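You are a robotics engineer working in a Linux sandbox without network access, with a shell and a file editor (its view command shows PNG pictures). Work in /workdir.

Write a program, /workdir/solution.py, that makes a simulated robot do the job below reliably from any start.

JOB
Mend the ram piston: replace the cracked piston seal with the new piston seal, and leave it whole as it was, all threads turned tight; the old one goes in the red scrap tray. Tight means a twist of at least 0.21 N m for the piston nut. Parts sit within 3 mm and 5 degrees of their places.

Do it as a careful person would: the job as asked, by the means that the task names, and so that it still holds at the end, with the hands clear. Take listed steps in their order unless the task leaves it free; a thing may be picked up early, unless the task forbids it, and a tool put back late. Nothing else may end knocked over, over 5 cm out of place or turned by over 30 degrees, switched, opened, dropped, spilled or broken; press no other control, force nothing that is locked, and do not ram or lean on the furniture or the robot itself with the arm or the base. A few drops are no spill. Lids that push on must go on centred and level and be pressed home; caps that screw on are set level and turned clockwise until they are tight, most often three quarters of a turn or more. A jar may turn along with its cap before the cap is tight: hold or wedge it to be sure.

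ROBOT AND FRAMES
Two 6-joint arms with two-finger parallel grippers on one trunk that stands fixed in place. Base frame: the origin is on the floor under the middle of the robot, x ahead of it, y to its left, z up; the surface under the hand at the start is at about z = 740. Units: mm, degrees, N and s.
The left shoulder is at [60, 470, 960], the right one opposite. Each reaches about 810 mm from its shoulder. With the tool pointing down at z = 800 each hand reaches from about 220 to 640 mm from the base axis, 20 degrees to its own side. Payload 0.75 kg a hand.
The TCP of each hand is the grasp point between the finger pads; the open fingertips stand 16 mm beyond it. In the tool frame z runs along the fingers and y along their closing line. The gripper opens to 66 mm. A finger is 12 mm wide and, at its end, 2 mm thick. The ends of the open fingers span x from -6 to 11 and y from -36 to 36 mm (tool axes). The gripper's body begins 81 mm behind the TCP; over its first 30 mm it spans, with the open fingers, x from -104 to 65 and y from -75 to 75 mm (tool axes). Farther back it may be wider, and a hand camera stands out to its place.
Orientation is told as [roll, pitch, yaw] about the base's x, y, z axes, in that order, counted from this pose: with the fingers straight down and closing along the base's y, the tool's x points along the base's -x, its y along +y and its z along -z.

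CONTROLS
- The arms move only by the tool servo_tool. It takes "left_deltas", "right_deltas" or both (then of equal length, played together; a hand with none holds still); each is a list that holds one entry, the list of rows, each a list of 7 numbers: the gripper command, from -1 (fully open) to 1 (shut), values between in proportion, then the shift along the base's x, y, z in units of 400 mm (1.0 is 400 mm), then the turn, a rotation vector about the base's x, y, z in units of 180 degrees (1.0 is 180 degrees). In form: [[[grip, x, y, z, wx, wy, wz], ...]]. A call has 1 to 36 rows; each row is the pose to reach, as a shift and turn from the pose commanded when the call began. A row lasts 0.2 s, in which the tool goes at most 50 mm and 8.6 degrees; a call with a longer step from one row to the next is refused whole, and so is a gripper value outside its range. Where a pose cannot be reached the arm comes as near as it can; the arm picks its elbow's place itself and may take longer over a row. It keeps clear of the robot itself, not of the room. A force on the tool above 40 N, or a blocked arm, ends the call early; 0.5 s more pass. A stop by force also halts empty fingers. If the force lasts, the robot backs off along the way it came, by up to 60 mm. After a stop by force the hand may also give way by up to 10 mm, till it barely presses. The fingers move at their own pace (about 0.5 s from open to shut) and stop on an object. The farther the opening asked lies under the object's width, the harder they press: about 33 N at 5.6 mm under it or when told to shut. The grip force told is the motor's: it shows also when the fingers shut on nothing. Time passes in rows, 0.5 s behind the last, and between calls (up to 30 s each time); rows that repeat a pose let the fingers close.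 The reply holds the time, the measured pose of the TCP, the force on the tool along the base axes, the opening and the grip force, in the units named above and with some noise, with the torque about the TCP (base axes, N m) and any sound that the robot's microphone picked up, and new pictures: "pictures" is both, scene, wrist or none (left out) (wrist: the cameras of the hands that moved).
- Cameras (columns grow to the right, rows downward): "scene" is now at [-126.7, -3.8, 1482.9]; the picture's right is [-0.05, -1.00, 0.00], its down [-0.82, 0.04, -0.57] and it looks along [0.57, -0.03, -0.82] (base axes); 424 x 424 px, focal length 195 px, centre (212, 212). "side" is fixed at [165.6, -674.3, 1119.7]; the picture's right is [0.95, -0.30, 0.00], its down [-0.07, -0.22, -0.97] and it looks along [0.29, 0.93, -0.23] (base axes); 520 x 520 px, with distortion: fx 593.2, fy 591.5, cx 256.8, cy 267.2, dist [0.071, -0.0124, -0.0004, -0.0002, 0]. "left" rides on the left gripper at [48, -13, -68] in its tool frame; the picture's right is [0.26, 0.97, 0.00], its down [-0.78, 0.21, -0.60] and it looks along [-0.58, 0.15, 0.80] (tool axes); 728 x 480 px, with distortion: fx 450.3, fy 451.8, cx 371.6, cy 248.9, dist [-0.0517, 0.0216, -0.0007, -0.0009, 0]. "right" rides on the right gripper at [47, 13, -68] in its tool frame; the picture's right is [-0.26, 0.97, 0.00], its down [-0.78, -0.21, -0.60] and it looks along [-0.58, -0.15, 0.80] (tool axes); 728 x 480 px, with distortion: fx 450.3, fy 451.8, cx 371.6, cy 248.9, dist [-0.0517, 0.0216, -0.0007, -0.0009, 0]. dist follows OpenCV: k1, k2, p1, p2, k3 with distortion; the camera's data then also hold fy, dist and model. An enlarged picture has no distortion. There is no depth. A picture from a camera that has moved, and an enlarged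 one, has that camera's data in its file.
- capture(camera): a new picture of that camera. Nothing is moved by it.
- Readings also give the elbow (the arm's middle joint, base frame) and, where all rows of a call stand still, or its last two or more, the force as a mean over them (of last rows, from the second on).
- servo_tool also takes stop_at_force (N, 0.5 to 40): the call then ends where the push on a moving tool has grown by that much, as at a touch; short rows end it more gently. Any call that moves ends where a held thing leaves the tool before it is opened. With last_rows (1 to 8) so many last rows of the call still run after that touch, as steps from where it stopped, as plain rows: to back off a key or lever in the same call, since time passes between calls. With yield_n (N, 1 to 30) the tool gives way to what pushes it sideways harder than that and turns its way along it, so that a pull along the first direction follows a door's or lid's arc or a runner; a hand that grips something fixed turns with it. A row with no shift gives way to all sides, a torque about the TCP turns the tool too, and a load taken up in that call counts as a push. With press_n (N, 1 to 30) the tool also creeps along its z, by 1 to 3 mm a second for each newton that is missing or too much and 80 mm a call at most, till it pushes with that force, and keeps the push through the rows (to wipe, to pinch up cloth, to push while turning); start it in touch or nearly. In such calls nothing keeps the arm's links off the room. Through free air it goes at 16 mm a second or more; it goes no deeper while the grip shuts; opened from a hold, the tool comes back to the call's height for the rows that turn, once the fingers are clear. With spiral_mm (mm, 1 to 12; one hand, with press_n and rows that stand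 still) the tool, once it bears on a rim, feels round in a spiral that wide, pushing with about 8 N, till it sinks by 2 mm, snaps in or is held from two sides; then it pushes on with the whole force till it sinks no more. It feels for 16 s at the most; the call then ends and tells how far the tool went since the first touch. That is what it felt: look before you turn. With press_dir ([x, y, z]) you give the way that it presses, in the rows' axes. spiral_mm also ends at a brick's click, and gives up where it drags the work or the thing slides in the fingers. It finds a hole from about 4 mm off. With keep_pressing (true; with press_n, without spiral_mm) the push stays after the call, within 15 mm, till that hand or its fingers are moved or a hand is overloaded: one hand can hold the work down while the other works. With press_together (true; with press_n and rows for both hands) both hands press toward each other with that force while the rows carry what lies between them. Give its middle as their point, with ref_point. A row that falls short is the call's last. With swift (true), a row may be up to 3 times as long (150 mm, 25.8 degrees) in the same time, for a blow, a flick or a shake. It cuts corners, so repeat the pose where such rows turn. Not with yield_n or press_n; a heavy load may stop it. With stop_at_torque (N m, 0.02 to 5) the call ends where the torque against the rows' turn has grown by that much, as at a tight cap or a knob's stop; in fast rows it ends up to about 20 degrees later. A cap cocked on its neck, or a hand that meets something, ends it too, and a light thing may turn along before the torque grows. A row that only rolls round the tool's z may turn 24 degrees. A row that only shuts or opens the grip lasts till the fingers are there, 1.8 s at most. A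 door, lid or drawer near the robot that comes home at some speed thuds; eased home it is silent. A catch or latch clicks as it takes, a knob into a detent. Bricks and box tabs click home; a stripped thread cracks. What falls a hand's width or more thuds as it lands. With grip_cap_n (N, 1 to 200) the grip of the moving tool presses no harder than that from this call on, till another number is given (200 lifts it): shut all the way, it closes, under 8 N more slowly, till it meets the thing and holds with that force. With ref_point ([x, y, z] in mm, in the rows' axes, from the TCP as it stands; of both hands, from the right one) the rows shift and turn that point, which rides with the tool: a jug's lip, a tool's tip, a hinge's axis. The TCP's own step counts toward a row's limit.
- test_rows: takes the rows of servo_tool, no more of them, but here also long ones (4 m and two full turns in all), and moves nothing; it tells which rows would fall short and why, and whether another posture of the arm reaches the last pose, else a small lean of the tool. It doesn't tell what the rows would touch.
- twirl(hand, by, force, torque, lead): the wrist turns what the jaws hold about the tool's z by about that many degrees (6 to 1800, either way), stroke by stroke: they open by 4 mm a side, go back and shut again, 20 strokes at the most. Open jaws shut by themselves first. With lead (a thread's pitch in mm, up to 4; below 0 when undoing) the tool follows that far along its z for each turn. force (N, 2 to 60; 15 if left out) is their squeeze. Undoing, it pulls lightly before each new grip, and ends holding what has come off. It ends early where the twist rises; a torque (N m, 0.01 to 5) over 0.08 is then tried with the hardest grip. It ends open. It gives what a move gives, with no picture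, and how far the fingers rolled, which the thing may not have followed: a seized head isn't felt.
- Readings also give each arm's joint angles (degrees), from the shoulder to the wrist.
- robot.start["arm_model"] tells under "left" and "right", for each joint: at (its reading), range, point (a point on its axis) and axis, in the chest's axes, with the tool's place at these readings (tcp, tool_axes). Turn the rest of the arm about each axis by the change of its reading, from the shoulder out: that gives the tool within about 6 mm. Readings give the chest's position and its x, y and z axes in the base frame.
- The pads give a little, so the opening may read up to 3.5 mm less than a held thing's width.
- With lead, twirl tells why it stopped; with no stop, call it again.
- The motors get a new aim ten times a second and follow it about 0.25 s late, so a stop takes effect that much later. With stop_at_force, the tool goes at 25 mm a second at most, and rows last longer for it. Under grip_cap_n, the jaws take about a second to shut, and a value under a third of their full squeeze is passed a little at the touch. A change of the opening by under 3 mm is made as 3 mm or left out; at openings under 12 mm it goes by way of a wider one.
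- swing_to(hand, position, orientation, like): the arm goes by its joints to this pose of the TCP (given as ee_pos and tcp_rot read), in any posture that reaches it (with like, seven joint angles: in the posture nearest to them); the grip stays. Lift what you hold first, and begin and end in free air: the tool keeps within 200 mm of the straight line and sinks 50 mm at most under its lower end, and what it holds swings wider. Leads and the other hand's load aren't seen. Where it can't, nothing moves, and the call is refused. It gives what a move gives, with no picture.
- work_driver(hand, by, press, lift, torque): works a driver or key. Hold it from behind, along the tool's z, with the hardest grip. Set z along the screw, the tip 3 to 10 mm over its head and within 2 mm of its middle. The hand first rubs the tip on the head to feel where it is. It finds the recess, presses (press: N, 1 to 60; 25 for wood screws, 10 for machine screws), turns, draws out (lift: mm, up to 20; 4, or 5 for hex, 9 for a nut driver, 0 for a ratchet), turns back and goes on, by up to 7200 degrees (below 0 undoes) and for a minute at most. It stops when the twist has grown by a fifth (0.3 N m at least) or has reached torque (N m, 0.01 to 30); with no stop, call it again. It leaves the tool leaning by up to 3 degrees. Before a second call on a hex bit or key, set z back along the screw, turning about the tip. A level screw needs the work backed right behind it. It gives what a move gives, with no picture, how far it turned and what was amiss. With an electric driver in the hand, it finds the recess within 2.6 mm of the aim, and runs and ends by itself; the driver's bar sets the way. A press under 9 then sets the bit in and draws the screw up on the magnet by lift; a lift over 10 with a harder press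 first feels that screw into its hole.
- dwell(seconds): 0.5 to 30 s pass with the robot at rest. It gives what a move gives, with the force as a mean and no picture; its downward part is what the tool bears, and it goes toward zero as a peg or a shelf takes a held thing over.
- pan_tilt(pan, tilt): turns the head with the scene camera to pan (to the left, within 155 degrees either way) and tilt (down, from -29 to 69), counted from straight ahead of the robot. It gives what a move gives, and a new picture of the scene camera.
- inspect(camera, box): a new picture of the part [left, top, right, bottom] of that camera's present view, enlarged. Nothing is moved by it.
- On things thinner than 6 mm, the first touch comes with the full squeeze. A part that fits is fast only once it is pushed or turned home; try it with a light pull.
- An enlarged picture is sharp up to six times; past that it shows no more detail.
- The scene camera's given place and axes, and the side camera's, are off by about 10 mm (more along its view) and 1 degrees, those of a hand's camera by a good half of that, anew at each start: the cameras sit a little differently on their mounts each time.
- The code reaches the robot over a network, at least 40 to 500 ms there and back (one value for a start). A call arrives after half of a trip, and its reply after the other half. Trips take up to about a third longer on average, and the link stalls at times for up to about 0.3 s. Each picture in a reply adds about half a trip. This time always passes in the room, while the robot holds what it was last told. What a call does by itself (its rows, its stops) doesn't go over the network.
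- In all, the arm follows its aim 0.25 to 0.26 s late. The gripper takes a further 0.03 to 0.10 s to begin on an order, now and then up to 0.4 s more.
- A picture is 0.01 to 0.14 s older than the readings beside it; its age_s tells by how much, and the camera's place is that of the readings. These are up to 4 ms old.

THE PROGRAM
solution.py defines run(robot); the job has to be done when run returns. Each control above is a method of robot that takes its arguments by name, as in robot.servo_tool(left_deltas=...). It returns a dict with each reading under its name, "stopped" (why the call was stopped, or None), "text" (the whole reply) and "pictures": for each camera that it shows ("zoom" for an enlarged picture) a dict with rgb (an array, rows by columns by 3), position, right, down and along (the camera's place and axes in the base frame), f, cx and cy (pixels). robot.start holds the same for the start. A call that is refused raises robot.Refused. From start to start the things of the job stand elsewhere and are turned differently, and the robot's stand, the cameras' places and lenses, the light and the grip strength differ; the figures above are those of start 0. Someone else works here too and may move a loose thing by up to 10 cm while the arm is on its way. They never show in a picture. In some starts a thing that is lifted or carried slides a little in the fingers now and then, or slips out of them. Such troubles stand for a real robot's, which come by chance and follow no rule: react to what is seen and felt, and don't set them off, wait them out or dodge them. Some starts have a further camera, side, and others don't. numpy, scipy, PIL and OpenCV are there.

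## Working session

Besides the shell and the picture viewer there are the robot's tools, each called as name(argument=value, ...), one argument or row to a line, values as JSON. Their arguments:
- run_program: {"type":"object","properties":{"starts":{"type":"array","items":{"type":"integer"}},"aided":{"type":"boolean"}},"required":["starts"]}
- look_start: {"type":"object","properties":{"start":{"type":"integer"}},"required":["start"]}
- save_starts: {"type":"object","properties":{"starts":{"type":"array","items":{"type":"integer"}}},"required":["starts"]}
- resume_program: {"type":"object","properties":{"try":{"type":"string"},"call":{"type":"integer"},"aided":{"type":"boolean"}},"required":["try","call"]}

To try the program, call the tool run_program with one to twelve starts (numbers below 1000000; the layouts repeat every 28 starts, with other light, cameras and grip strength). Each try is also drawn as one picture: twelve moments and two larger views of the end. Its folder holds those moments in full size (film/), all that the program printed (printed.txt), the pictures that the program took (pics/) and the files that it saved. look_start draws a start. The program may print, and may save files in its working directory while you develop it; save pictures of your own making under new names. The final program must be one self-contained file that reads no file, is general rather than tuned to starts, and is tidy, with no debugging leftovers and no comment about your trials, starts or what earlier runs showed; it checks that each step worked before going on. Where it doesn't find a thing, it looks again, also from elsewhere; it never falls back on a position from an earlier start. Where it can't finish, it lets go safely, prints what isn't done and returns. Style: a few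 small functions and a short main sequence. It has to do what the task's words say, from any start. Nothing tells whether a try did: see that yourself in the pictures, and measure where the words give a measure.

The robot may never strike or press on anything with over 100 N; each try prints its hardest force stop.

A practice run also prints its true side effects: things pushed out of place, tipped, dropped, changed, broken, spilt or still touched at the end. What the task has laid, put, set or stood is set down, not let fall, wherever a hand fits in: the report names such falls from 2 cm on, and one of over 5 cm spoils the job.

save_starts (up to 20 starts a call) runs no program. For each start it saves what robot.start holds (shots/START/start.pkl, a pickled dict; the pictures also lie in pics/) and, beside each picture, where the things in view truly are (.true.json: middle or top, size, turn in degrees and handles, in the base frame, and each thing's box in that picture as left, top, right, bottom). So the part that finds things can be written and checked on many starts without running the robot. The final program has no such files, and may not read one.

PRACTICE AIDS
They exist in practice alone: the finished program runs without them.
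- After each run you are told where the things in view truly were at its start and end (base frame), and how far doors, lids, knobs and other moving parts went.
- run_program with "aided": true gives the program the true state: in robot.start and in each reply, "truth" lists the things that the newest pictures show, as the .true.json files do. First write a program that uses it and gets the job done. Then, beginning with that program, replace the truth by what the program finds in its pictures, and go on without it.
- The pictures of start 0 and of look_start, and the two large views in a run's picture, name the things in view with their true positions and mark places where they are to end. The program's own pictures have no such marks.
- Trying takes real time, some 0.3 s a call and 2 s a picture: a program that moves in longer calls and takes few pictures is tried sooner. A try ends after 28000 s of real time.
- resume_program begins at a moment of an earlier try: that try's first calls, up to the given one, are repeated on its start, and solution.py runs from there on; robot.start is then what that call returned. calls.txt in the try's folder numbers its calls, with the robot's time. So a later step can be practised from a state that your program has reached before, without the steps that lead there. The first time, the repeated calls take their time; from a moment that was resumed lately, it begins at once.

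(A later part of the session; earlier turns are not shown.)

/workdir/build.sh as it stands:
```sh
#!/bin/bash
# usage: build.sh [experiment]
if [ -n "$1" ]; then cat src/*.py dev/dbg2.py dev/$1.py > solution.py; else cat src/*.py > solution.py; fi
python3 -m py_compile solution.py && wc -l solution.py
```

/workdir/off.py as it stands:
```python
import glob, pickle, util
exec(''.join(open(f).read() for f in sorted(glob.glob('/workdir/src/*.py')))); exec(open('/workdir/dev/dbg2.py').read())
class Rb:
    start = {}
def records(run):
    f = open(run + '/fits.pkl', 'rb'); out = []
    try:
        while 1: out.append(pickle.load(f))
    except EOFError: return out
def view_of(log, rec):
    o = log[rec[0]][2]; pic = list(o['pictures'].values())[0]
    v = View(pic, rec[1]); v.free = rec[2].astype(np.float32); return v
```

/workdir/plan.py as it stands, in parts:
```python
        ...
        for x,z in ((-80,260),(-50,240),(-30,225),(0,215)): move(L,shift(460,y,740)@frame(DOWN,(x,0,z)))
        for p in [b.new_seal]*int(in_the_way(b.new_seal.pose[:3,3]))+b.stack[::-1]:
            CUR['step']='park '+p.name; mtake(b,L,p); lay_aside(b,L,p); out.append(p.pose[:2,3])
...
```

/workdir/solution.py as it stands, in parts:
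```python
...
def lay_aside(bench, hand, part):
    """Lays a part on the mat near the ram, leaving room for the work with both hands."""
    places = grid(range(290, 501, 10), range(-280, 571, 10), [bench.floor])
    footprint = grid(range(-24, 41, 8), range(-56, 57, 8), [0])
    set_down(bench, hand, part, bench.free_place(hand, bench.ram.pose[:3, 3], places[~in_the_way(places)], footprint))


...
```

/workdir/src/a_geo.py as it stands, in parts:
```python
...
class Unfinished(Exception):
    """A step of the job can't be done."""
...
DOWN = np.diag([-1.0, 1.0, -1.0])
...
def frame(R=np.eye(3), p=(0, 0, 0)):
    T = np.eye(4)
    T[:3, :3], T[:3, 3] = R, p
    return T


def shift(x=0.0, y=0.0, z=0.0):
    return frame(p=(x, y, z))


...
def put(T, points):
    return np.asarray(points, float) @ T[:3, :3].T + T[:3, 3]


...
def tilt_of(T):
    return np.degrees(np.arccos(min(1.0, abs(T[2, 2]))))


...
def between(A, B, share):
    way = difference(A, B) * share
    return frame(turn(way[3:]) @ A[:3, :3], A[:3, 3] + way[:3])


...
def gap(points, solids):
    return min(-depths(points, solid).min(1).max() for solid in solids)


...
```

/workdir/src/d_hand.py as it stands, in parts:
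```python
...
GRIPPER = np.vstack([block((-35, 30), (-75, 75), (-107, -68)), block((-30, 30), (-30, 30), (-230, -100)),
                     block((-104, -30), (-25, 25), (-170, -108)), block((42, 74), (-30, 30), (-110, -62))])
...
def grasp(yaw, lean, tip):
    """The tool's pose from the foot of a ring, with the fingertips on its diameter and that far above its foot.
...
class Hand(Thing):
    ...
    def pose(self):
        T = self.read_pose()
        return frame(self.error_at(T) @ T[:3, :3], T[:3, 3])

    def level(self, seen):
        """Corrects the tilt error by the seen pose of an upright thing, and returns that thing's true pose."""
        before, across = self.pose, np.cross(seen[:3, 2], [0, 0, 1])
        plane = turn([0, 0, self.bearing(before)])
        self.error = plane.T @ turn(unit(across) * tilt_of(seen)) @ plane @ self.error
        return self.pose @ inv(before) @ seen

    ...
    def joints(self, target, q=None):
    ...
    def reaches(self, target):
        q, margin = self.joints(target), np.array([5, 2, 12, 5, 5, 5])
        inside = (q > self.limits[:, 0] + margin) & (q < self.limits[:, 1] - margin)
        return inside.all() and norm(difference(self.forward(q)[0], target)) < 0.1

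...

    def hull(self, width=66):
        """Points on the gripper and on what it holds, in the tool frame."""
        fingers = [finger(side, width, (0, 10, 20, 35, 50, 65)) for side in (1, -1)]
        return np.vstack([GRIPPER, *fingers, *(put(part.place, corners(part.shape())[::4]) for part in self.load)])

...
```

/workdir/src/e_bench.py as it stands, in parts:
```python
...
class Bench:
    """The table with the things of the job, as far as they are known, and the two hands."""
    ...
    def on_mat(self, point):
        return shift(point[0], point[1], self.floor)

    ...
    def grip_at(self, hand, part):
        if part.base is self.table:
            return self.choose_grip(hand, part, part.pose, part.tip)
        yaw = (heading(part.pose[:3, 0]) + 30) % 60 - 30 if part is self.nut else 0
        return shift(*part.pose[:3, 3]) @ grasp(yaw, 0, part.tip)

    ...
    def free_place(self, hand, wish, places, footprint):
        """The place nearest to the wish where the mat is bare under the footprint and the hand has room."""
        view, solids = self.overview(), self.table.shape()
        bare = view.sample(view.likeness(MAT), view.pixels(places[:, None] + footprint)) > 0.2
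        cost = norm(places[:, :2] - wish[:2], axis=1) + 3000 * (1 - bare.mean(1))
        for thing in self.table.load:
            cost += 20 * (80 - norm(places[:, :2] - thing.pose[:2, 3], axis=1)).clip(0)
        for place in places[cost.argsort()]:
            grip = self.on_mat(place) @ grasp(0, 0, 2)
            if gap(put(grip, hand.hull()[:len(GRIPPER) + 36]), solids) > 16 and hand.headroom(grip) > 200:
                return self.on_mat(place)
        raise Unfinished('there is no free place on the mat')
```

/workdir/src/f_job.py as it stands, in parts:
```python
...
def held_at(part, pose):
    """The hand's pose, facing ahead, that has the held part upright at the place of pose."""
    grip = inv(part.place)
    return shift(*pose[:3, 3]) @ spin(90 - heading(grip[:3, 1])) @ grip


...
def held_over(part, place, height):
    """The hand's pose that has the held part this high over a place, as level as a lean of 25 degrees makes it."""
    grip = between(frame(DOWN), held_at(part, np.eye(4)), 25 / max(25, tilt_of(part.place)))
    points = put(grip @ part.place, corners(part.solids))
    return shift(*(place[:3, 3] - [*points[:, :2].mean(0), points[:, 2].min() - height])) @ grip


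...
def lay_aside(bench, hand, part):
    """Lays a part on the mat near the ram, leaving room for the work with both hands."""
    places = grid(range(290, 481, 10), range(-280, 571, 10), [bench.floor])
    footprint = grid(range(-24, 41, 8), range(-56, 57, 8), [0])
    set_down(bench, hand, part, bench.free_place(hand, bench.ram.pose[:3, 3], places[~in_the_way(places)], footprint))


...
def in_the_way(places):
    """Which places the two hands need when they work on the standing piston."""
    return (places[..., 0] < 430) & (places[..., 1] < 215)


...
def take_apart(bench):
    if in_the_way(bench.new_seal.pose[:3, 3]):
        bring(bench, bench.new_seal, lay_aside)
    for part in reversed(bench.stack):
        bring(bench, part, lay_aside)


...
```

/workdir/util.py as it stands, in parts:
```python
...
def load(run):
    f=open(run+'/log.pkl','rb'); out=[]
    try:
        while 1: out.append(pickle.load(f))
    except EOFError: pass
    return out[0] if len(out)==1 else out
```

```bash
cd /workdir && python3 - <<'E'
s=open('src/e_bench.py').read()
old=s[s.index("        for place in places[cost.argsort()]:"):s.index("        raise Unfinished('there is no free place")]
new='''        for place in places[cost.argsort()]:
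            grip, leaning = (self.on_mat(place) @ grasp(0, lean, 2) for lean in (0, min(25, tilt_of(hand.pose))))
            if gap(put(grip, hand.hull()[:len(GRIPPER) + 36]), solids) > 16 and hand.is_at_ease(grip, leaning):
                return self.on_mat(place)
'''
s=s.replace(old,new)
open('src/e_bench.py','w').write(s)
s=open('src/d_hand.py').read()
s=s.replace("""    def hull(self, width=66):""","""    def is_at_ease(self, *poses):
        \"\"\"Whether the arm gets to these poses neither stretched nor with its wrist near straight.\"\"\"
        return all(self.reaches(shift(z=200) @ pose) and self.joints(pose)[4] > 24 for pose in poses)

    def hull(self, width=66):""")
open('src/d_hand.py','w').write(s)
E
(python3 plan.py 26 20 8 4 > /tmp/p1.txt 2>&1 & python3 plan.py 27 13 5 0 > /tmp/p2.txt 2>&1; wait); cat /tmp/p1.txt /tmp/p2.txt | cut -c1-260; ./build.sh full
```

```text
26 y 130.0 seal [531.0, 7.0] parked [460. 260.] [360. 220.] [390. 300.] [460. 340.] [290. 260.] [310.  20.] 21s
     ['yaw -0 lean 0', 'yaw -0 lean 34']
    !! UNFINISHED mount new sealthere is no free place on the mat
20 y 130.0 seal [573.0, 195.0] parked [460. 260.] [360. 220.] [390. 300.] [460. 340.] [290. 260.] [310.  20.] 21s
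     ['yaw -0 lean 0', 'yaw -0 lean 12 -> [470. 430.] yaw -0 lean 0', 'yaw -0 lean 0', 'yaw -0 lean 0', 'yaw -0 lean 0', 'yaw -0 lean 0', 'yaw 0 lean 0']
8 y 130.0 seal [462.0, 336.0] parked [400. 250.] [320. 220.] [330. 300.] [380. 370.] [460. 420.] [310.  20.] 19s
     ['yaw -0 lean 0', 'yaw -0 lean 0', 'yaw -0 lean 0', 'yaw -0 lean 0', 'yaw -0 lean 0', 'yaw -0 lean 0', 'yaw 0 lean 0']
4 y 180.0 seal [577.0, 110.0] parked [360. 250.] [460. 310.] [440.  50.] [380. 330.] [290. 290.] [310.  20.] 17s
     ['yaw -0 lean 0', 'yaw -30 lean 12 -> [460. 390.] yaw -0 lean 0', 'yaw -0 lean 0', 'yaw -0 lean 0', 'yaw -0 lean 0', 'yaw -0 lean 0', 'yaw -0 lean 0']
27 y 130.0 seal [370.0, 266.0] parked [460. 260.] [300. 220.] [460. 340.] [290. 300.] [360. 350.] [310.  20.] 20s
     ['yaw -0 lean 0', 'yaw -0 lean 0', 'yaw -0 lean 0', 'yaw -0 lean 0', 'yaw -0 lean 0', 'yaw -0 lean 0', 'yaw 0 lean 0']
13 y 130.0 seal [487.0, 287.0] parked [400. 250.] [320. 220.] [410. 330.] [330. 300.] [480. 370.] [310.  20.] 19s
     ['yaw -0 lean 0', 'yaw -0 lean 0', 'yaw -0 lean 0', 'yaw -0 lean 0', 'yaw -0 lean 0', 'yaw -0 lean 0', 'yaw 0 lean 0']
5 y 280.0 seal [533.0, 424.0] parked [360. 350.] [460. 150.] [450. 410.] [330. 220.] [290. 310.] [310.  20.] 17s
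     ['yaw -0 lean 0', 'yaw -0 lean 12 -> [480. 490.] yaw -0 lean 0', 'yaw -0 lean 0', 'yaw -0 lean 0', 'yaw -0 lean 0', 'yaw -0 lean 0', 'yaw -0 lean 0']
0 y 180.0 seal [544.0, 334.0] parked [360. 250.] [460. 310.] [440.  50.] [380. 330.] [290. 290.] [310.  20.] 18s
     ['yaw -0 lean 0', 'yaw -0 lean 12 -> [460. 390.] yaw -0 lean 0', 'yaw -0 lean 0', 'yaw -0 lean 0', 'yaw -0 lean 0', 'yaw -0 lean 0', 'yaw -0 lean 0']
1290 solution.py
```

```bash
cd /workdir && python3 - <<'E'
s=open('src/f_job.py').read()
s=s.replace("range(290, 481, 10)","range(290, 501, 10)")
s=s.replace("""    if in_the_way(bench.new_seal.pose[:3, 3]):
""","""    if in_the_way(bench.new_seal.pose[:3, 3]) or tilt_of(bench.grip_at(bench.left, bench.new_seal)) > 8:
""")
open('src/f_job.py','w').write(s)
s=open('plan.py').read()
s=s.replace("int(in_the_way(b.new_seal.pose[:3,3]))","int(in_the_way(b.new_seal.pose[:3,3]) or tilt_of(b.grip_at(L,b.new_seal))>8)")
open('plan.py','w').write(s)
E
(python3 plan.py 26 20 8 4 19 > /tmp/p1.txt 2>&1 & python3 plan.py 27 13 5 0 15 > /tmp/p2.txt 2>&1; wait); cat /tmp/p1.txt /tmp/p2.txt | cut -c1-260; ./build.sh full
```

```text
26 y 130.0 seal [531.0, 7.0] parked 15s
Traceback (most recent call last):
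  File "/workdir/plan.py", line 94, in <module>
    print(s,'y',y,'seal',ns[:2],'parked',*out,'%.0fs'%(time.time()-t0)); print('    ',[g for g in gs]); [print('    !!',n) for n in notes]
                                                                                                  ^^
NameError: name 'gs' is not defined. Did you mean: 's'?
27 y 130.0 seal [370.0, 266.0] parked [460. 260.] [300. 220.] [500. 330.] [420. 340.] [290. 300.] [310.  20.] 18s
     ['yaw -0 lean 0', 'yaw -0 lean 0', 'yaw -0 lean 0', 'yaw -0 lean 0', 'yaw -45 lean 0', 'yaw -0 lean 0', 'yaw 0 lean 0']
13 y 130.0 seal [487.0, 287.0] parked [400. 250.] [320. 220.] [410. 330.] [330. 300.] [480. 370.] [310.  20.] 17s
     ['yaw -0 lean 0', 'yaw -0 lean 0', 'yaw -0 lean 0', 'yaw -0 lean 0', 'yaw -0 lean 0', 'yaw -0 lean 0', 'yaw 0 lean 0']
5 y 280.0 seal [533.0, 424.0] parked [460. 150.] [360. 350.] [460. 410.] [330. 220.] [380. 430.] [290. 310.] [310.  20.] 15s
     ['yaw -0 lean 0', 'yaw -0 lean 0', 'yaw -0 lean 0', 'yaw -0 lean 0', 'yaw -0 lean 0', 'yaw -0 lean 0', 'yaw -0 lean 0']
0 y 180.0 seal [544.0, 334.0] parked [360. 250.] [460. 310.] [440.  50.] [380. 340.] [290. 290.] [500. 380.] [310.  20.] 17s
     ['yaw -0 lean 0', 'yaw -0 lean 0', 'yaw -45 lean 0', 'yaw -0 lean 0', 'yaw -0 lean 0', 'yaw -0 lean 0', 'yaw 0 lean 0']
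15 y 180.0 seal [548.0, 442.0] parked [360. 250.] [460. 310.] [440.  50.] [380. 340.] [290. 290.] [500. 380.] [310.  20.] 17s
     ['yaw -0 lean 0', 'yaw -0 lean 0', 'yaw -45 lean 0', 'yaw -0 lean 0', 'yaw -0 lean 0', 'yaw -0 lean 0', 'yaw 0 lean 0']
1290 solution.py
```

```bash
cd /workdir && cat > /tmp/t6.py <<'E'
exec(open('/workdir/off.py').read())
class R: start = pickle.load(open('shots/26/start.pkl','rb'))
b = Bench(R); h=b.left
for lean in (12,25):
  print('lean',lean)
  for x in (360,400,440,460,480,500):
    print(x,[ (y,int(h.joints(shift(x,y,740)@grasp(0,lean,2))[4])) for y in (0,60,220,260,300,380,460,540)])
E
python3 /tmp/t6.py
```

```text
lean 12
360 [(0, 56), (60, 46), (220, 27), (260, 23), (300, 19), (380, 13), (460, 11), (540, 12)]
400 [(0, 60), (60, 49), (220, 30), (260, 26), (300, 23), (380, 17), (460, 15), (540, 17)]
440 [(0, 65), (60, 53), (220, 33), (260, 30), (300, 27), (380, 22), (460, 20), (540, 21)]
460 [(0, 69), (60, 55), (220, 35), (260, 32), (300, 29), (380, 24), (460, 22), (540, 23)]
480 [(0, 77), (60, 58), (220, 37), (260, 34), (300, 31), (380, 27), (460, 25), (540, 26)]
500 [(0, 85), (60, 61), (220, 40), (260, 36), (300, 33), (380, 29), (460, 27), (540, 28)]
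lean 25
360 [(0, 49), (60, 40), (220, 22), (260, 18), (300, 15), (380, 11), (460, 10), (540, 11)]
400 [(0, 50), (60, 41), (220, 22), (260, 18), (300, 14), (380, 8), (460, 5), (540, 7)]
440 [(0, 53), (60, 42), (220, 22), (260, 18), (300, 14), (380, 7), (460, -1), (540, 5)]
460 [(0, 54), (60, 43), (220, 23), (260, 19), (300, 15), (380, 7), (460, 1), (540, 6)]
480 [(0, 57), (60, 45), (220, 24), (260, 20), (300, 16), (380, 9), (460, 4), (540, 7)]
500 [(0, 60), (60, 47), (220, 25), (260, 21), (300, 17), (380, 10), (460, 6), (540, 9)]
```

```bash
cd /workdir && python3 - <<'E'
s=open('src/f_job.py').read()
s=s.replace(""" or tilt_of(bench.grip_at(bench.left, bench.new_seal)) > 8:
""",""":
""")
s=s.replace('''    """The hand's pose that has the held part this high over a place, as level as a lean of 25 degrees makes it."""
    grip = between(frame(DOWN), held_at(part, np.eye(4)), 25 / max(25, tilt_of(part.place)))
''','''    """The hand's pose that has the held part this high over a place and within 28 degrees of level."""
    grip = between(frame(DOWN), held_at(part, np.eye(4)), 1 - 28 / max(28, tilt_of(part.place)))
''')
open('src/f_job.py','w').write(s)
s=open('src/e_bench.py').read()
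old=s[s.index("        for place in places[cost.argsort()]:"):s.index("        raise Unfinished('there is no free place")]
new='''        for place in places[cost.argsort()]:
            grip = self.on_mat(place) @ grasp(0, 0, 2)
            if gap(put(grip, hand.hull()[:len(GRIPPER) + 36]), solids) > 16 and hand.reaches(shift(z=200) @ grip):
                return self.on_mat(place)
'''
s=s.replace(old,new)
open('src/e_bench.py','w').write(s)
s=open('src/d_hand.py').read()
a=s.index("    def is_at_ease"); b=s.index("    def hull(self")
s=s[:a]+s[b:]
open('src/d_hand.py','w').write(s)
s=open('plan.py').read()
s=s.replace(" or tilt_of(b.grip_at(L,b.new_seal))>8","").replace("out=[]\n    try","out=[]; gs=[]\n    try")
open('plan.py','w').write(s)
E
(python3 plan.py 26 20 8 4 19 > /tmp/p1.txt 2>&1 & python3 plan.py 27 13 5 0 15 > /tmp/p2.txt 2>&1; wait); cat /tmp/p1.txt /tmp/p2.txt | cut -c1-260; ./build.sh full
```

```text
26 y 130.0 seal [531.0, 7.0] parked [460. 260.] [360. 220.] [390. 300.] [500. 330.] [290. 260.] [310.  20.] 20s
     ['yaw -0 lean 0', 'yaw -0 lean 34 -> [427. 380.] yaw -0 lean 0', 'yaw -0 lean 0', 'yaw -45 lean 0', 'yaw -0 lean 0', 'yaw -0 lean 0', 'yaw 0 lean 0']
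20 y 130.0 seal [573.0, 195.0] parked [460. 260.] [360. 220.] [390. 300.] [500. 330.] [290. 260.] [310.  20.] 20s
     ['yaw -0 lean 0', 'yaw -0 lean 12 -> [429. 380.] yaw -0 lean 0', 'yaw -0 lean 0', 'yaw -45 lean 0', 'yaw -0 lean 0', 'yaw -0 lean 0', 'yaw 0 lean 0']
8 y 130.0 seal [462.0, 336.0] parked [400. 250.] [500. 260.] [320. 220.] [380. 330.] [300. 300.] [310.  20.] 20s
     ['yaw -0 lean 0', 'yaw -0 lean 0', 'yaw -0 lean 0', 'yaw -0 lean 0', 'yaw -0 lean 0', 'yaw -45 lean 0', 'yaw 0 lean 0']
4 y 180.0 seal [577.0, 110.0] parked [360. 250.] [460. 310.] [440.  50.] [380. 330.] [290. 290.] [310.  20.] 18s
     ['yaw -0 lean 0', 'yaw -30 lean 12 -> [499. 380.] yaw -30 lean 0', 'yaw -0 lean 0', 'yaw -0 lean 0', 'yaw -0 lean 0', 'yaw -0 lean 0', 'yaw -0 lean 0']
19 y 180.0 seal [584.0, 423.0] parked [360. 250.] [460. 310.] [440.  50.] [380. 330.] [290. 290.] [310.  20.] 18s
     ['yaw -0 lean 0', 'yaw -0 lean 12 -> [499. 380.] yaw -30 lean 0', 'yaw -0 lean 0', 'yaw -0 lean 0', 'yaw -0 lean 0', 'yaw -0 lean 0', 'yaw -0 lean 0']
27 y 130.0 seal [370.0, 266.0] parked [460. 260.] [300. 220.] [500. 330.] [420. 340.] [290. 300.] [310.  20.] 19s
     ['yaw -0 lean 0', 'yaw -0 lean 0', 'yaw -0 lean 0', 'yaw -0 lean 0', 'yaw -45 lean 0', 'yaw -0 lean 0', 'yaw 0 lean 0']
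13 y 130.0 seal [487.0, 287.0] parked [400. 250.] [320. 220.] [410. 330.] [330. 300.] [480. 370.] [310.  20.] 20s
     ['yaw -0 lean 0', 'yaw -0 lean 0', 'yaw -0 lean 0', 'yaw -0 lean 0', 'yaw -0 lean 0', 'yaw -0 lean 0', 'yaw 0 lean 0']
5 y 280.0 seal [533.0, 424.0] parked [360. 350.] [460. 150.] [450. 410.] [330. 220.] [290. 310.] [310.  20.] 16s
     ['yaw -0 lean 0', 'yaw -0 lean 12 -> [369. 430.] yaw -0 lean 0', 'yaw -0 lean 0', 'yaw -0 lean 0', 'yaw -0 lean 0', 'yaw -0 lean 0', 'yaw -0 lean 0']
0 y 180.0 seal [544.0, 334.0] parked [360. 250.] [460. 310.] [440.  50.] [380. 330.] [290. 290.] [310.  20.] 17s
     ['yaw -0 lean 0', 'yaw -0 lean 12 -> [499. 380.] yaw -30 lean 0', 'yaw -0 lean 0', 'yaw -0 lean 0', 'yaw -0 lean 0', 'yaw -0 lean 0', 'yaw -0 lean 0']
15 y 180.0 seal [548.0, 442.0] parked [360. 250.] [460. 310.] [440.  50.] [380. 330.] [290. 290.] [310.  20.] 17s
     ['yaw -0 lean 0', 'yaw -0 lean 12 -> [499. 380.] yaw -30 lean 0', 'yaw -0 lean 0', 'yaw -0 lean 0', 'yaw -0 lean 0', 'yaw -0 lean 0', 'yaw -0 lean 0']
1286 solution.py
```

run_program(
  starts=[26,1,7],
  aided=true,
)

```text
start 26: the program ran to its end; ended at 753 s after 452 calls; force stops 0; side effects: none; picture: runs/028_start26/film.png
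truly, at the start (base frame, mm): piston body middle [460.0, 130.0, 854.0], turned -90.0 degrees; guide ring middle [460.0, 130.0, 842.0], turned -90.0 degrees; back-up ring middle [460.0, 130.0, 850.0], turned -90.0 degrees; new piston seal middle [531.0, 7.0, 746.0], turned -136.0 degrees; back-up ring middle [460.0, 130.0, 869.0], turned -90.0 degrees; guide ring middle [460.0, 130.0, 878.0], turned -90.0 degrees; piston end plate middle [460.0, 130.0, 888.0], turned -90.0 degrees; thrust washer middle [460.0, 130.0, 898.0], turned -90.0 degrees; piston nut middle [460.0, 130.0, 909.0], turned -90.0 degrees; cracked piston seal middle [460.0, 130.0, 860.0], turned -90.0 degrees; scrap top [460.0, -155.0, 744.0], turned -90.0 degrees; red scrap tray middle [460.0, -155.0, 757.0], turned -90.0 degrees
truly, at the end (base frame, mm): piston body middle [460.0, 130.0, 854.0], turned -85.0 degrees; guide ring middle [460.0, 130.0, 842.0], turned -84.0 degrees; back-up ring middle [460.0, 130.0, 851.0], turned -84.0 degrees; new piston seal middle [461.0, 132.0, 883.0], turned -147.0 degrees; back-up ring middle [468.0, 341.0, 743.0], turned -91.0 degrees; guide ring middle [290.0, 251.0, 745.0], turned -91.0 degrees; piston end plate middle [391.0, 310.0, 746.0], turned -91.0 degrees; thrust washer middle [460.0, 260.0, 744.0], turned -91.0 degrees; piston nut middle [367.0, 222.0, 747.0], turned -155.0 degrees; cracked piston seal middle [475.0, -171.0, 750.0], turned -175.0 degrees; scrap top [461.0, -155.0, 744.0], turned -90.0 degrees; red scrap tray middle [461.0, -155.0, 757.0], turned -90.0 degrees
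6. ] moved [1.  0.1 0.6] tilt 1.1
    #386 fit ram on table q 0.81 [456.9 130.4 742.5] [   0.5    0.5 -178.1] moved [0.3 0.  0.3] tilt 0.4
      truth [('new pisto', [458.0, 131.0, 938.0], 1), ('cracked p', [475.0, -171.0, 750.0], 0)]
>> #386 t 640 thread new seal
    #391 l settle(5) miss [ 0.2  0.6  0.4  0.  -0.2 -0.1] [458.2 128.7 907.6] [-0.7  0.   0.1] F [-4.7, 4.0, -0.7] Tz -0.05 w 48.0
    #399 l push(8) -11.0 -> 6.4 [459.9 127.3 903. ] [-1.1 -0.4 -0.7] F [1.0, -1.3, 11.5] Tz -0.04 w 48.0
      truth [('new pisto', [458.0, 131.0, 938.0], 1), ('cracked p', [475.0, -171.0, 750.0], 0)]
new seal: its bore has not found the way; trying again
>> #402 t 682 recover new seal
    #419 l push(16) -48.0 -> 27.8 [467.5 132.8 902.8] [-0.9  0.  -1.7] F [1.1, -2.2, 13.9] Tz -0.11 w 48.0
    #421 l jaws(1) 66.0 [472.4 137.3 892.6] [-0.4  0.1 -1.6] F [2.7, -2.2, 2.2] Tz 0.0 w 66.0
>> #421 t 710 take new seal
    #424 l settle(1) miss [ 0.2 -0.7 -4.1  0.1 -0.  -0.1] [459.1 130.  914.7] [-0.1  0.   0.1] F [1.4, -0.6, -0.7] Tz -0.01 w 66.0
    #425 fit new seal on ram q 0.39 [454.1 129.7 876.6] [  -0.1    0.8 -178.7] moved [-1.7  0.4 20.5] tilt 0.5
    #428 l settle(1) miss [ 0.1 -0.8 -0.1 -0.2  0.2  0.2] [ 399.9  330.8 1020.1] [ 0.2 -0.2 -0.2] F [4.6, -1.9, 1.4] Tz 0.04 w 66.0
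    #429 search [592.  156.  741.5] 0.39
    #431 l settle(1) miss [-0.8  0.4  1.   0.3  0.  -0.4] [420.8 249.6 999. ] [-0.3 -0.   0.4] F [1.7, -0.1, 0.2] Tz -0.07 w 66.0
    #432 search [592.  156.  741.5] 0.40
    #433 search [532.  420.  741.5] 0.38
    #435 l settle(1) miss [-0.1  1.4  0.2 -0.  -0.1  0.2] [400.1 478.6 999.8] [ 0.   0.1 -0.2] F [4.6, -0.2, 0.7] Tz 0.03 w 66.0
    #436 search [592.  156.  741.5] 0.39
    #437 search [516.  364.  741.5] 0.34
    #440 l settle(2) miss [ 0.6 -0.5  0.2 -0.2 -0.2 -0.1] [399.4  60.5 999.8] [0.2 0.2 0.1] F [-2.2, 1.5, -1.0] Tz 0.07 w 66.0
    #441 search [592.  156.  741.5] 0.39
    #442 search [544.  180.  741.5] 0.39
    #444 l settle(1) miss [-0.6 -0.3 -0.2  0.2  0.   0.2] [ 300.6  300.3 1000.2] [-0.2 -0.  -0.2] F [0.3, -0.8, -0.3] Tz -0.03 w 66.0
    #445 search [592.  156.  741.5] 0.39
    #446 search [424.  468.  741.5] 0.38
    #448 l settle(1) miss [-1.5 -0.1  0.6 -0.2  0.4 -0.1] [501.5 380.1 999.4] [ 0.2 -0.4  0.1] F [0.8, -1.0, -0.1] Tz 0.07 w 66.0
    #449 search [592.  156.  741.5] 0.40
    #450 search [620.  552.  741.5] 0.38
Stopped: the new seal was not found. Not done: build up, tighten nut
>> #450 t 749 clear_hands 
cpu 25.348767291

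start 1: the program ran to its end; ended at 1211 s after 595 calls; force stops 0; side effects: none; picture: runs/028_start1/film.png
truly, at the start (base frame, mm): piston body middle [460.0, 280.0, 854.0], turned -90.0 degrees; guide ring middle [460.0, 280.0, 842.0], turned -90.0 degrees; back-up ring middle [460.0, 280.0, 850.0], turned -90.0 degrees; new piston seal middle [420.0, 549.0, 746.0], turned -23.0 degrees; back-up ring middle [460.0, 280.0, 869.0], turned -90.0 degrees; guide ring middle [460.0, 280.0, 878.0], turned -90.0 degrees; piston end plate middle [460.0, 280.0, 888.0], turned -90.0 degrees; thrust washer middle [460.0, 280.0, 898.0], turned -90.0 degrees; piston nut middle [460.0, 280.0, 909.0], turned -90.0 degrees; cracked piston seal middle [460.0, 280.0, 860.0], turned -90.0 degrees; scrap top [460.0, -5.0, 744.0], turned -90.0 degrees
truly, at the end (base frame, mm): piston body middle [460.0, 280.0, 854.0], turned -82.0 degrees; guide ring middle [459.0, 280.0, 842.0], turned -84.0 degrees; back-up ring middle [459.0, 280.0, 850.0], turned -84.0 degrees; new piston seal middle [460.0, 279.0, 860.0], turned -20.0 degrees; back-up ring middle [459.0, 280.0, 869.0], turned -90.0 degrees; guide ring middle [459.0, 280.0, 878.0], turned -90.0 degrees; piston end plate middle [460.0, 280.0, 889.0], turned -92.0 degrees; thrust washer middle [459.0, 280.0, 899.0], turned -91.0 degrees; piston nut middle [370.0, 351.0, 747.0], turned -151.0 degrees; cracked piston seal middle [453.0, -4.0, 750.0], turned 178.0 degrees; scrap top [460.0, -6.0, 744.0], turned -90.0 degrees; leaflet middle [657.0, 317.0, 873.0], turned -78.0 degrees; red scrap tray middle [460.0, -6.0, 757.0], turned -90.0 degrees
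 -1.8] Tz 0.01 w 34.8
    #543 fit thrust washer on left q 0.98 [458.  281.1 933.9] [ 0.5 -1.7 -0.1] moved [ 0.2  1.1 -0.1] tilt 1.8
    #543 fit ram on table q 0.70 [457.5 279.6 740.4] [-0.2  0.2 -0.8] moved [ 0.4 -0.1 -0.2] tilt 0.3
      truth [('thrust wa', [459.0, 281.0, 938.0], 0)]
>> #543 t 1103 thread thrust washer
    #551 l settle(8) miss [ 0.7  0.5  0.2 -0.  -0.1 -0. ] [461.3 279.7 936.8] [-0.5  1.5  0. ] F [0.5, -1.1, 0.0] Tz 0.02 w 34.8
    #555 l push(4) -11.0 -> -1.8 [462.7 280.6 924. ] [-0.5  1.3 -0.3] F [0.5, 0.0, -3.1] Tz -0.03 w 34.8
    #562 l push(7) -13.0 -> 2.2 [462.6 280.6 913.2] [-0.4  1.6 -0.2] F [1.0, -0.7, 9.2] Tz -0.03 w 34.8
    #564 l jaws(1) 66.0 [463.1 280.6 913.4] [-0.4  1.5 -0.2] F [1.6, -0.5, -0.8] Tz -0.01 w 65.9
    #567 fit thrust washer on ram q 0.74 [460.3 280.5 891.2] [ 0.5  0.4 -0.1] moved [ 1.6 -0.  -3.1] tilt 0.6
    #569 l settle(1) miss [ 0.6 -2.2  0.3 -0.1 -0.1 -0. ] [ 399.4  332.2 1019.7] [0.1 0.1 0. ] F [-1.6, -0.6, -1.0] Tz 0.04 w 65.9
    #570 search [424. 236. 740.] 0.55
    #572 l settle(1) miss [-0.4 -1.3 -0.4 -0.1  0.  -0.3] [420.1 233.  797.1] [ 13.5 -32.2  43.9] F [-1.4, 3.2, -0.8] Tz -0.03 w 65.9
    #573 search [416. 262. 740.] 0.49
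    #573 fit thrust washer on table q 0.00 [416. 262. 740.] [0. 0. 0.] moved [-8. 26.  0.] tilt 0.0
    #575 search [424. 236. 740.] 0.55
    #577 l settle(1) miss [-0.8 -0.9 -0.3 -0.  -0.2 -0.4] [420.5 232.6 797. ] [ 13.6 -32.   44. ] F [-1.0, 3.0, 0.8] Tz -0.07 w 65.9
    #578 search [416. 258. 740.] 0.48
    #578 fit thrust washer on table q 0.00 [416. 258. 740.] [0. 0. 0.] moved [-8. 22.  0.] tilt 0.0
    #580 search [424. 236. 740.] 0.55
    #582 l settle(1) miss [ 0.7  1.   1.  -0.1 -0.1 -0.1] [419.  230.7 795.7] [ 13.5 -32.1  43.7] F [-0.3, 1.0, -0.5] Tz 0.03 w 65.9
    #583 search [422. 240. 740.] 0.49
    #583 fit thrust washer on table q 0.00 [422. 240. 740.] [0. 0. 0.] moved [-2.  4.  0.] tilt 0.0
    #585 search [424. 236. 740.] 0.56
    #587 search [416. 258. 740.] 0.48
    #587 fit thrust washer on table q 0.00 [416. 258. 740.] [0. 0. 0.] moved [-8. 22.  0.] tilt 0.0
    #589 search [424. 236. 740.] 0.56
    #591 search [416. 266. 740.] 0.49
    #591 fit thrust washer on table q 0.00 [416. 266. 740.] [0. 0. 0.] moved [-8. 30.  0.] tilt 0.0
    #593 search [424. 236. 740.] 0.56
      truth [('thrust wa', [459.0, 280.0, 899.0], 0)]
Stopped: the thrust washer could not be made out. Not done: build up, tighten nut
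>> #593 t 1206 clear_hands 
cpu 31.387212692

start 7: the program ran to its end; ended at 809 s after 492 calls; force stops 0; side effects: none; picture: runs/028_start7/film.png
truly, at the start (base frame, mm): piston body middle [460.0, 230.0, 854.0], turned -90.0 degrees; guide ring middle [460.0, 230.0, 842.0], turned -90.0 degrees; back-up ring middle [460.0, 230.0, 850.0], turned -90.0 degrees; new piston seal middle [327.0, 173.0, 746.0], turned 61.0 degrees; back-up ring middle [460.0, 230.0, 869.0], turned -90.0 degrees; guide ring middle [460.0, 230.0, 878.0], turned -90.0 degrees; piston end plate middle [460.0, 230.0, 888.0], turned -90.0 degrees; thrust washer middle [460.0, 230.0, 898.0], turned -90.0 degrees; piston nut middle [460.0, 230.0, 909.0], turned -90.0 degrees; cracked piston seal middle [460.0, 230.0, 860.0], turned -90.0 degrees; scrap top [460.0, -55.0, 744.0], turned -90.0 degrees
truly, at the end (base frame, mm): piston body middle [460.0, 230.0, 854.0], turned -93.0 degrees; guide ring middle [460.0, 230.0, 842.0], turned -93.0 degrees; back-up ring middle [460.0, 230.0, 850.0], turned -93.0 degrees; new piston seal middle [460.0, 230.0, 860.0], turned 72.0 degrees; back-up ring middle [462.0, 230.0, 881.0], turned -91.0 degrees; guide ring middle [372.0, 388.0, 745.0], turned -90.0 degrees; piston end plate middle [311.0, 224.0, 746.0], turned -91.0 degrees; thrust washer middle [461.0, 102.0, 744.0], turned -90.0 degrees; piston nut middle [356.0, 298.0, 747.0], turned -153.0 degrees; cracked piston seal middle [447.0, -63.0, 750.0], turned -175.0 degrees; scrap top [461.0, -55.0, 744.0], turned -90.0 degrees; red scrap tray middle [461.0, -55.0, 757.0], turned -90.0 degrees; leaflet middle [660.0, 110.0, 873.0], turned -81.0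 degrees
350.9 741.8] [-0.3  2.6  0. ] moved [-0.2  1.   1.7] tilt 2.6
    #447 l settle(8) miss [ 1.1  0.5 -0.1 -0.  -0.2  0.1] [292.4 350.4 761.4] [ 0.   0.2 -0.1] F [-1.5, -0.1, -0.4] Tz 0.0 w 66.0
    #448 l jaws(1) 0.0 [292.4 350.4 761.4] [ 0.1  0.2 -0.1] F [0.0, -0.9, -0.2] Tz 0.04 w 47.9
    #450 l push(2) 20.0 -> -1.0 [292.3 350.8 782.4] [-0.2  0.1 -0.2] F [0.2, 0.8, 1.6] Tz -0.03 w 47.9
>> #450 t 741 mount back-up ring
KEEP k0450 #450 t 740.9
>> #450 t 741 take_aim back-up ring
    #453 l settle(1) miss [-0.8  0.9  1.1  0.2 -0.  -0. ] [460.7 233.3 951.3] [-0.1  0.2  0. ] F [0.6, -0.9, -0.9] Tz -0.07 w 47.9
    #454 fit back-up ring on left q 0.62 [458.7 233.3 931.3] [0.3 1.7 0.2] moved [ 0.5 -0.4 -0.3] tilt 1.7
    #454 fit ram on table q 0.72 [457.3 234.2 741.2] [0.3 0.9 1.4] moved [-0.2 -0.5 -0. ] tilt 0.9
      truth [('guide rin', [460.0, 230.0, 842.0], 0), ('back-up r', [460.0, 230.0, 850.0], 0), ('back-up r', [460.0, 230.0, 933.0], 0), ('guide rin', [372.0, 388.0, 745.0], 0)]
>> #454 t 749 thread back-up ring
    #456 l settle(2) miss [ 0.6 -0.3  0.8 -0.1 -0.2  0. ] [461.3 233.6 906.9] [-0.2 -1.3  0. ] F [0.3, -0.7, -1.4] Tz -0.04 w 47.9
    #466 l push(10) -11.0 -> 2.2 [463.9 234.1 898.1] [-0.1 -1.5  0. ] F [4.0, -1.7, 12.9] Tz -0.08 w 47.9
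    #474 l push(8) -14.4 -> 12.2 [463.8 233.8 895.9] [-0.2 -1.9 -0.9] F [2.9, -1.9, 26.0] Tz -0.23 w 48.3
    #476 l jaws(1) 66.0 [464.7 233.3 895.8] [-0.4 -2.  -0.8] F [1.6, -1.1, -0.3] Tz -0.01 w 66.0
    #479 fit back-up ring on ram q 0.44 [458.3 233.1 876.3] [0.  0.2 1.1] moved [-4.2 -0.3  0.5] tilt 0.2
    #481 l settle(1) miss [ 0.3 -1.4 -0.8 -0.   0.  -0.1] [ 399.7  331.4 1020.8] [ 0.  -0.   0.1] F [2.2, 0.3, 0.8] Tz 0.02 w 66.0
    #482 search [576.  116.  740.1] 0.53
    #485 l settle(2) miss [-0.4  2.7 -3.3  0.3  0.2  0. ] [576.5 113.3 799.3] [ -0.3 -12.2  -0. ] F [-1.3, 1.4, 1.3] Tz 0.08 w 66.0
    #486 search [576.  160.  740.1] 0.55
    #486 fit back-up ring on table q 0.19 [577.9 160.6 734.2] [-0.3  0.5  0. ] moved [ 1.9 44.6 -5.9] tilt 0.6
    #489 l settle(1) miss [ 1.  -2.1 -1.1 -0.3 -0.3 -0. ] [ 399.   332.1 1021.1] [0.3 0.3 0. ] F [-2.4, 0.6, -1.2] Tz 0.05 w 66.0
    #490 search [608.  -84.  740.1] 0.53
      truth [('guide rin', [460.0, 230.0, 842.0], 0), ('back-up r', [460.0, 230.0, 850.0], 0), ('back-up r', [462.0, 230.0, 881.0], 28), ('guide rin', [372.0, 388.0, 745.0], 0)]
Stopped: the back-up ring is out of reach. Not done: build up, tighten nut
>> #490 t 805 clear_hands 
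cpu 26.58206177
```

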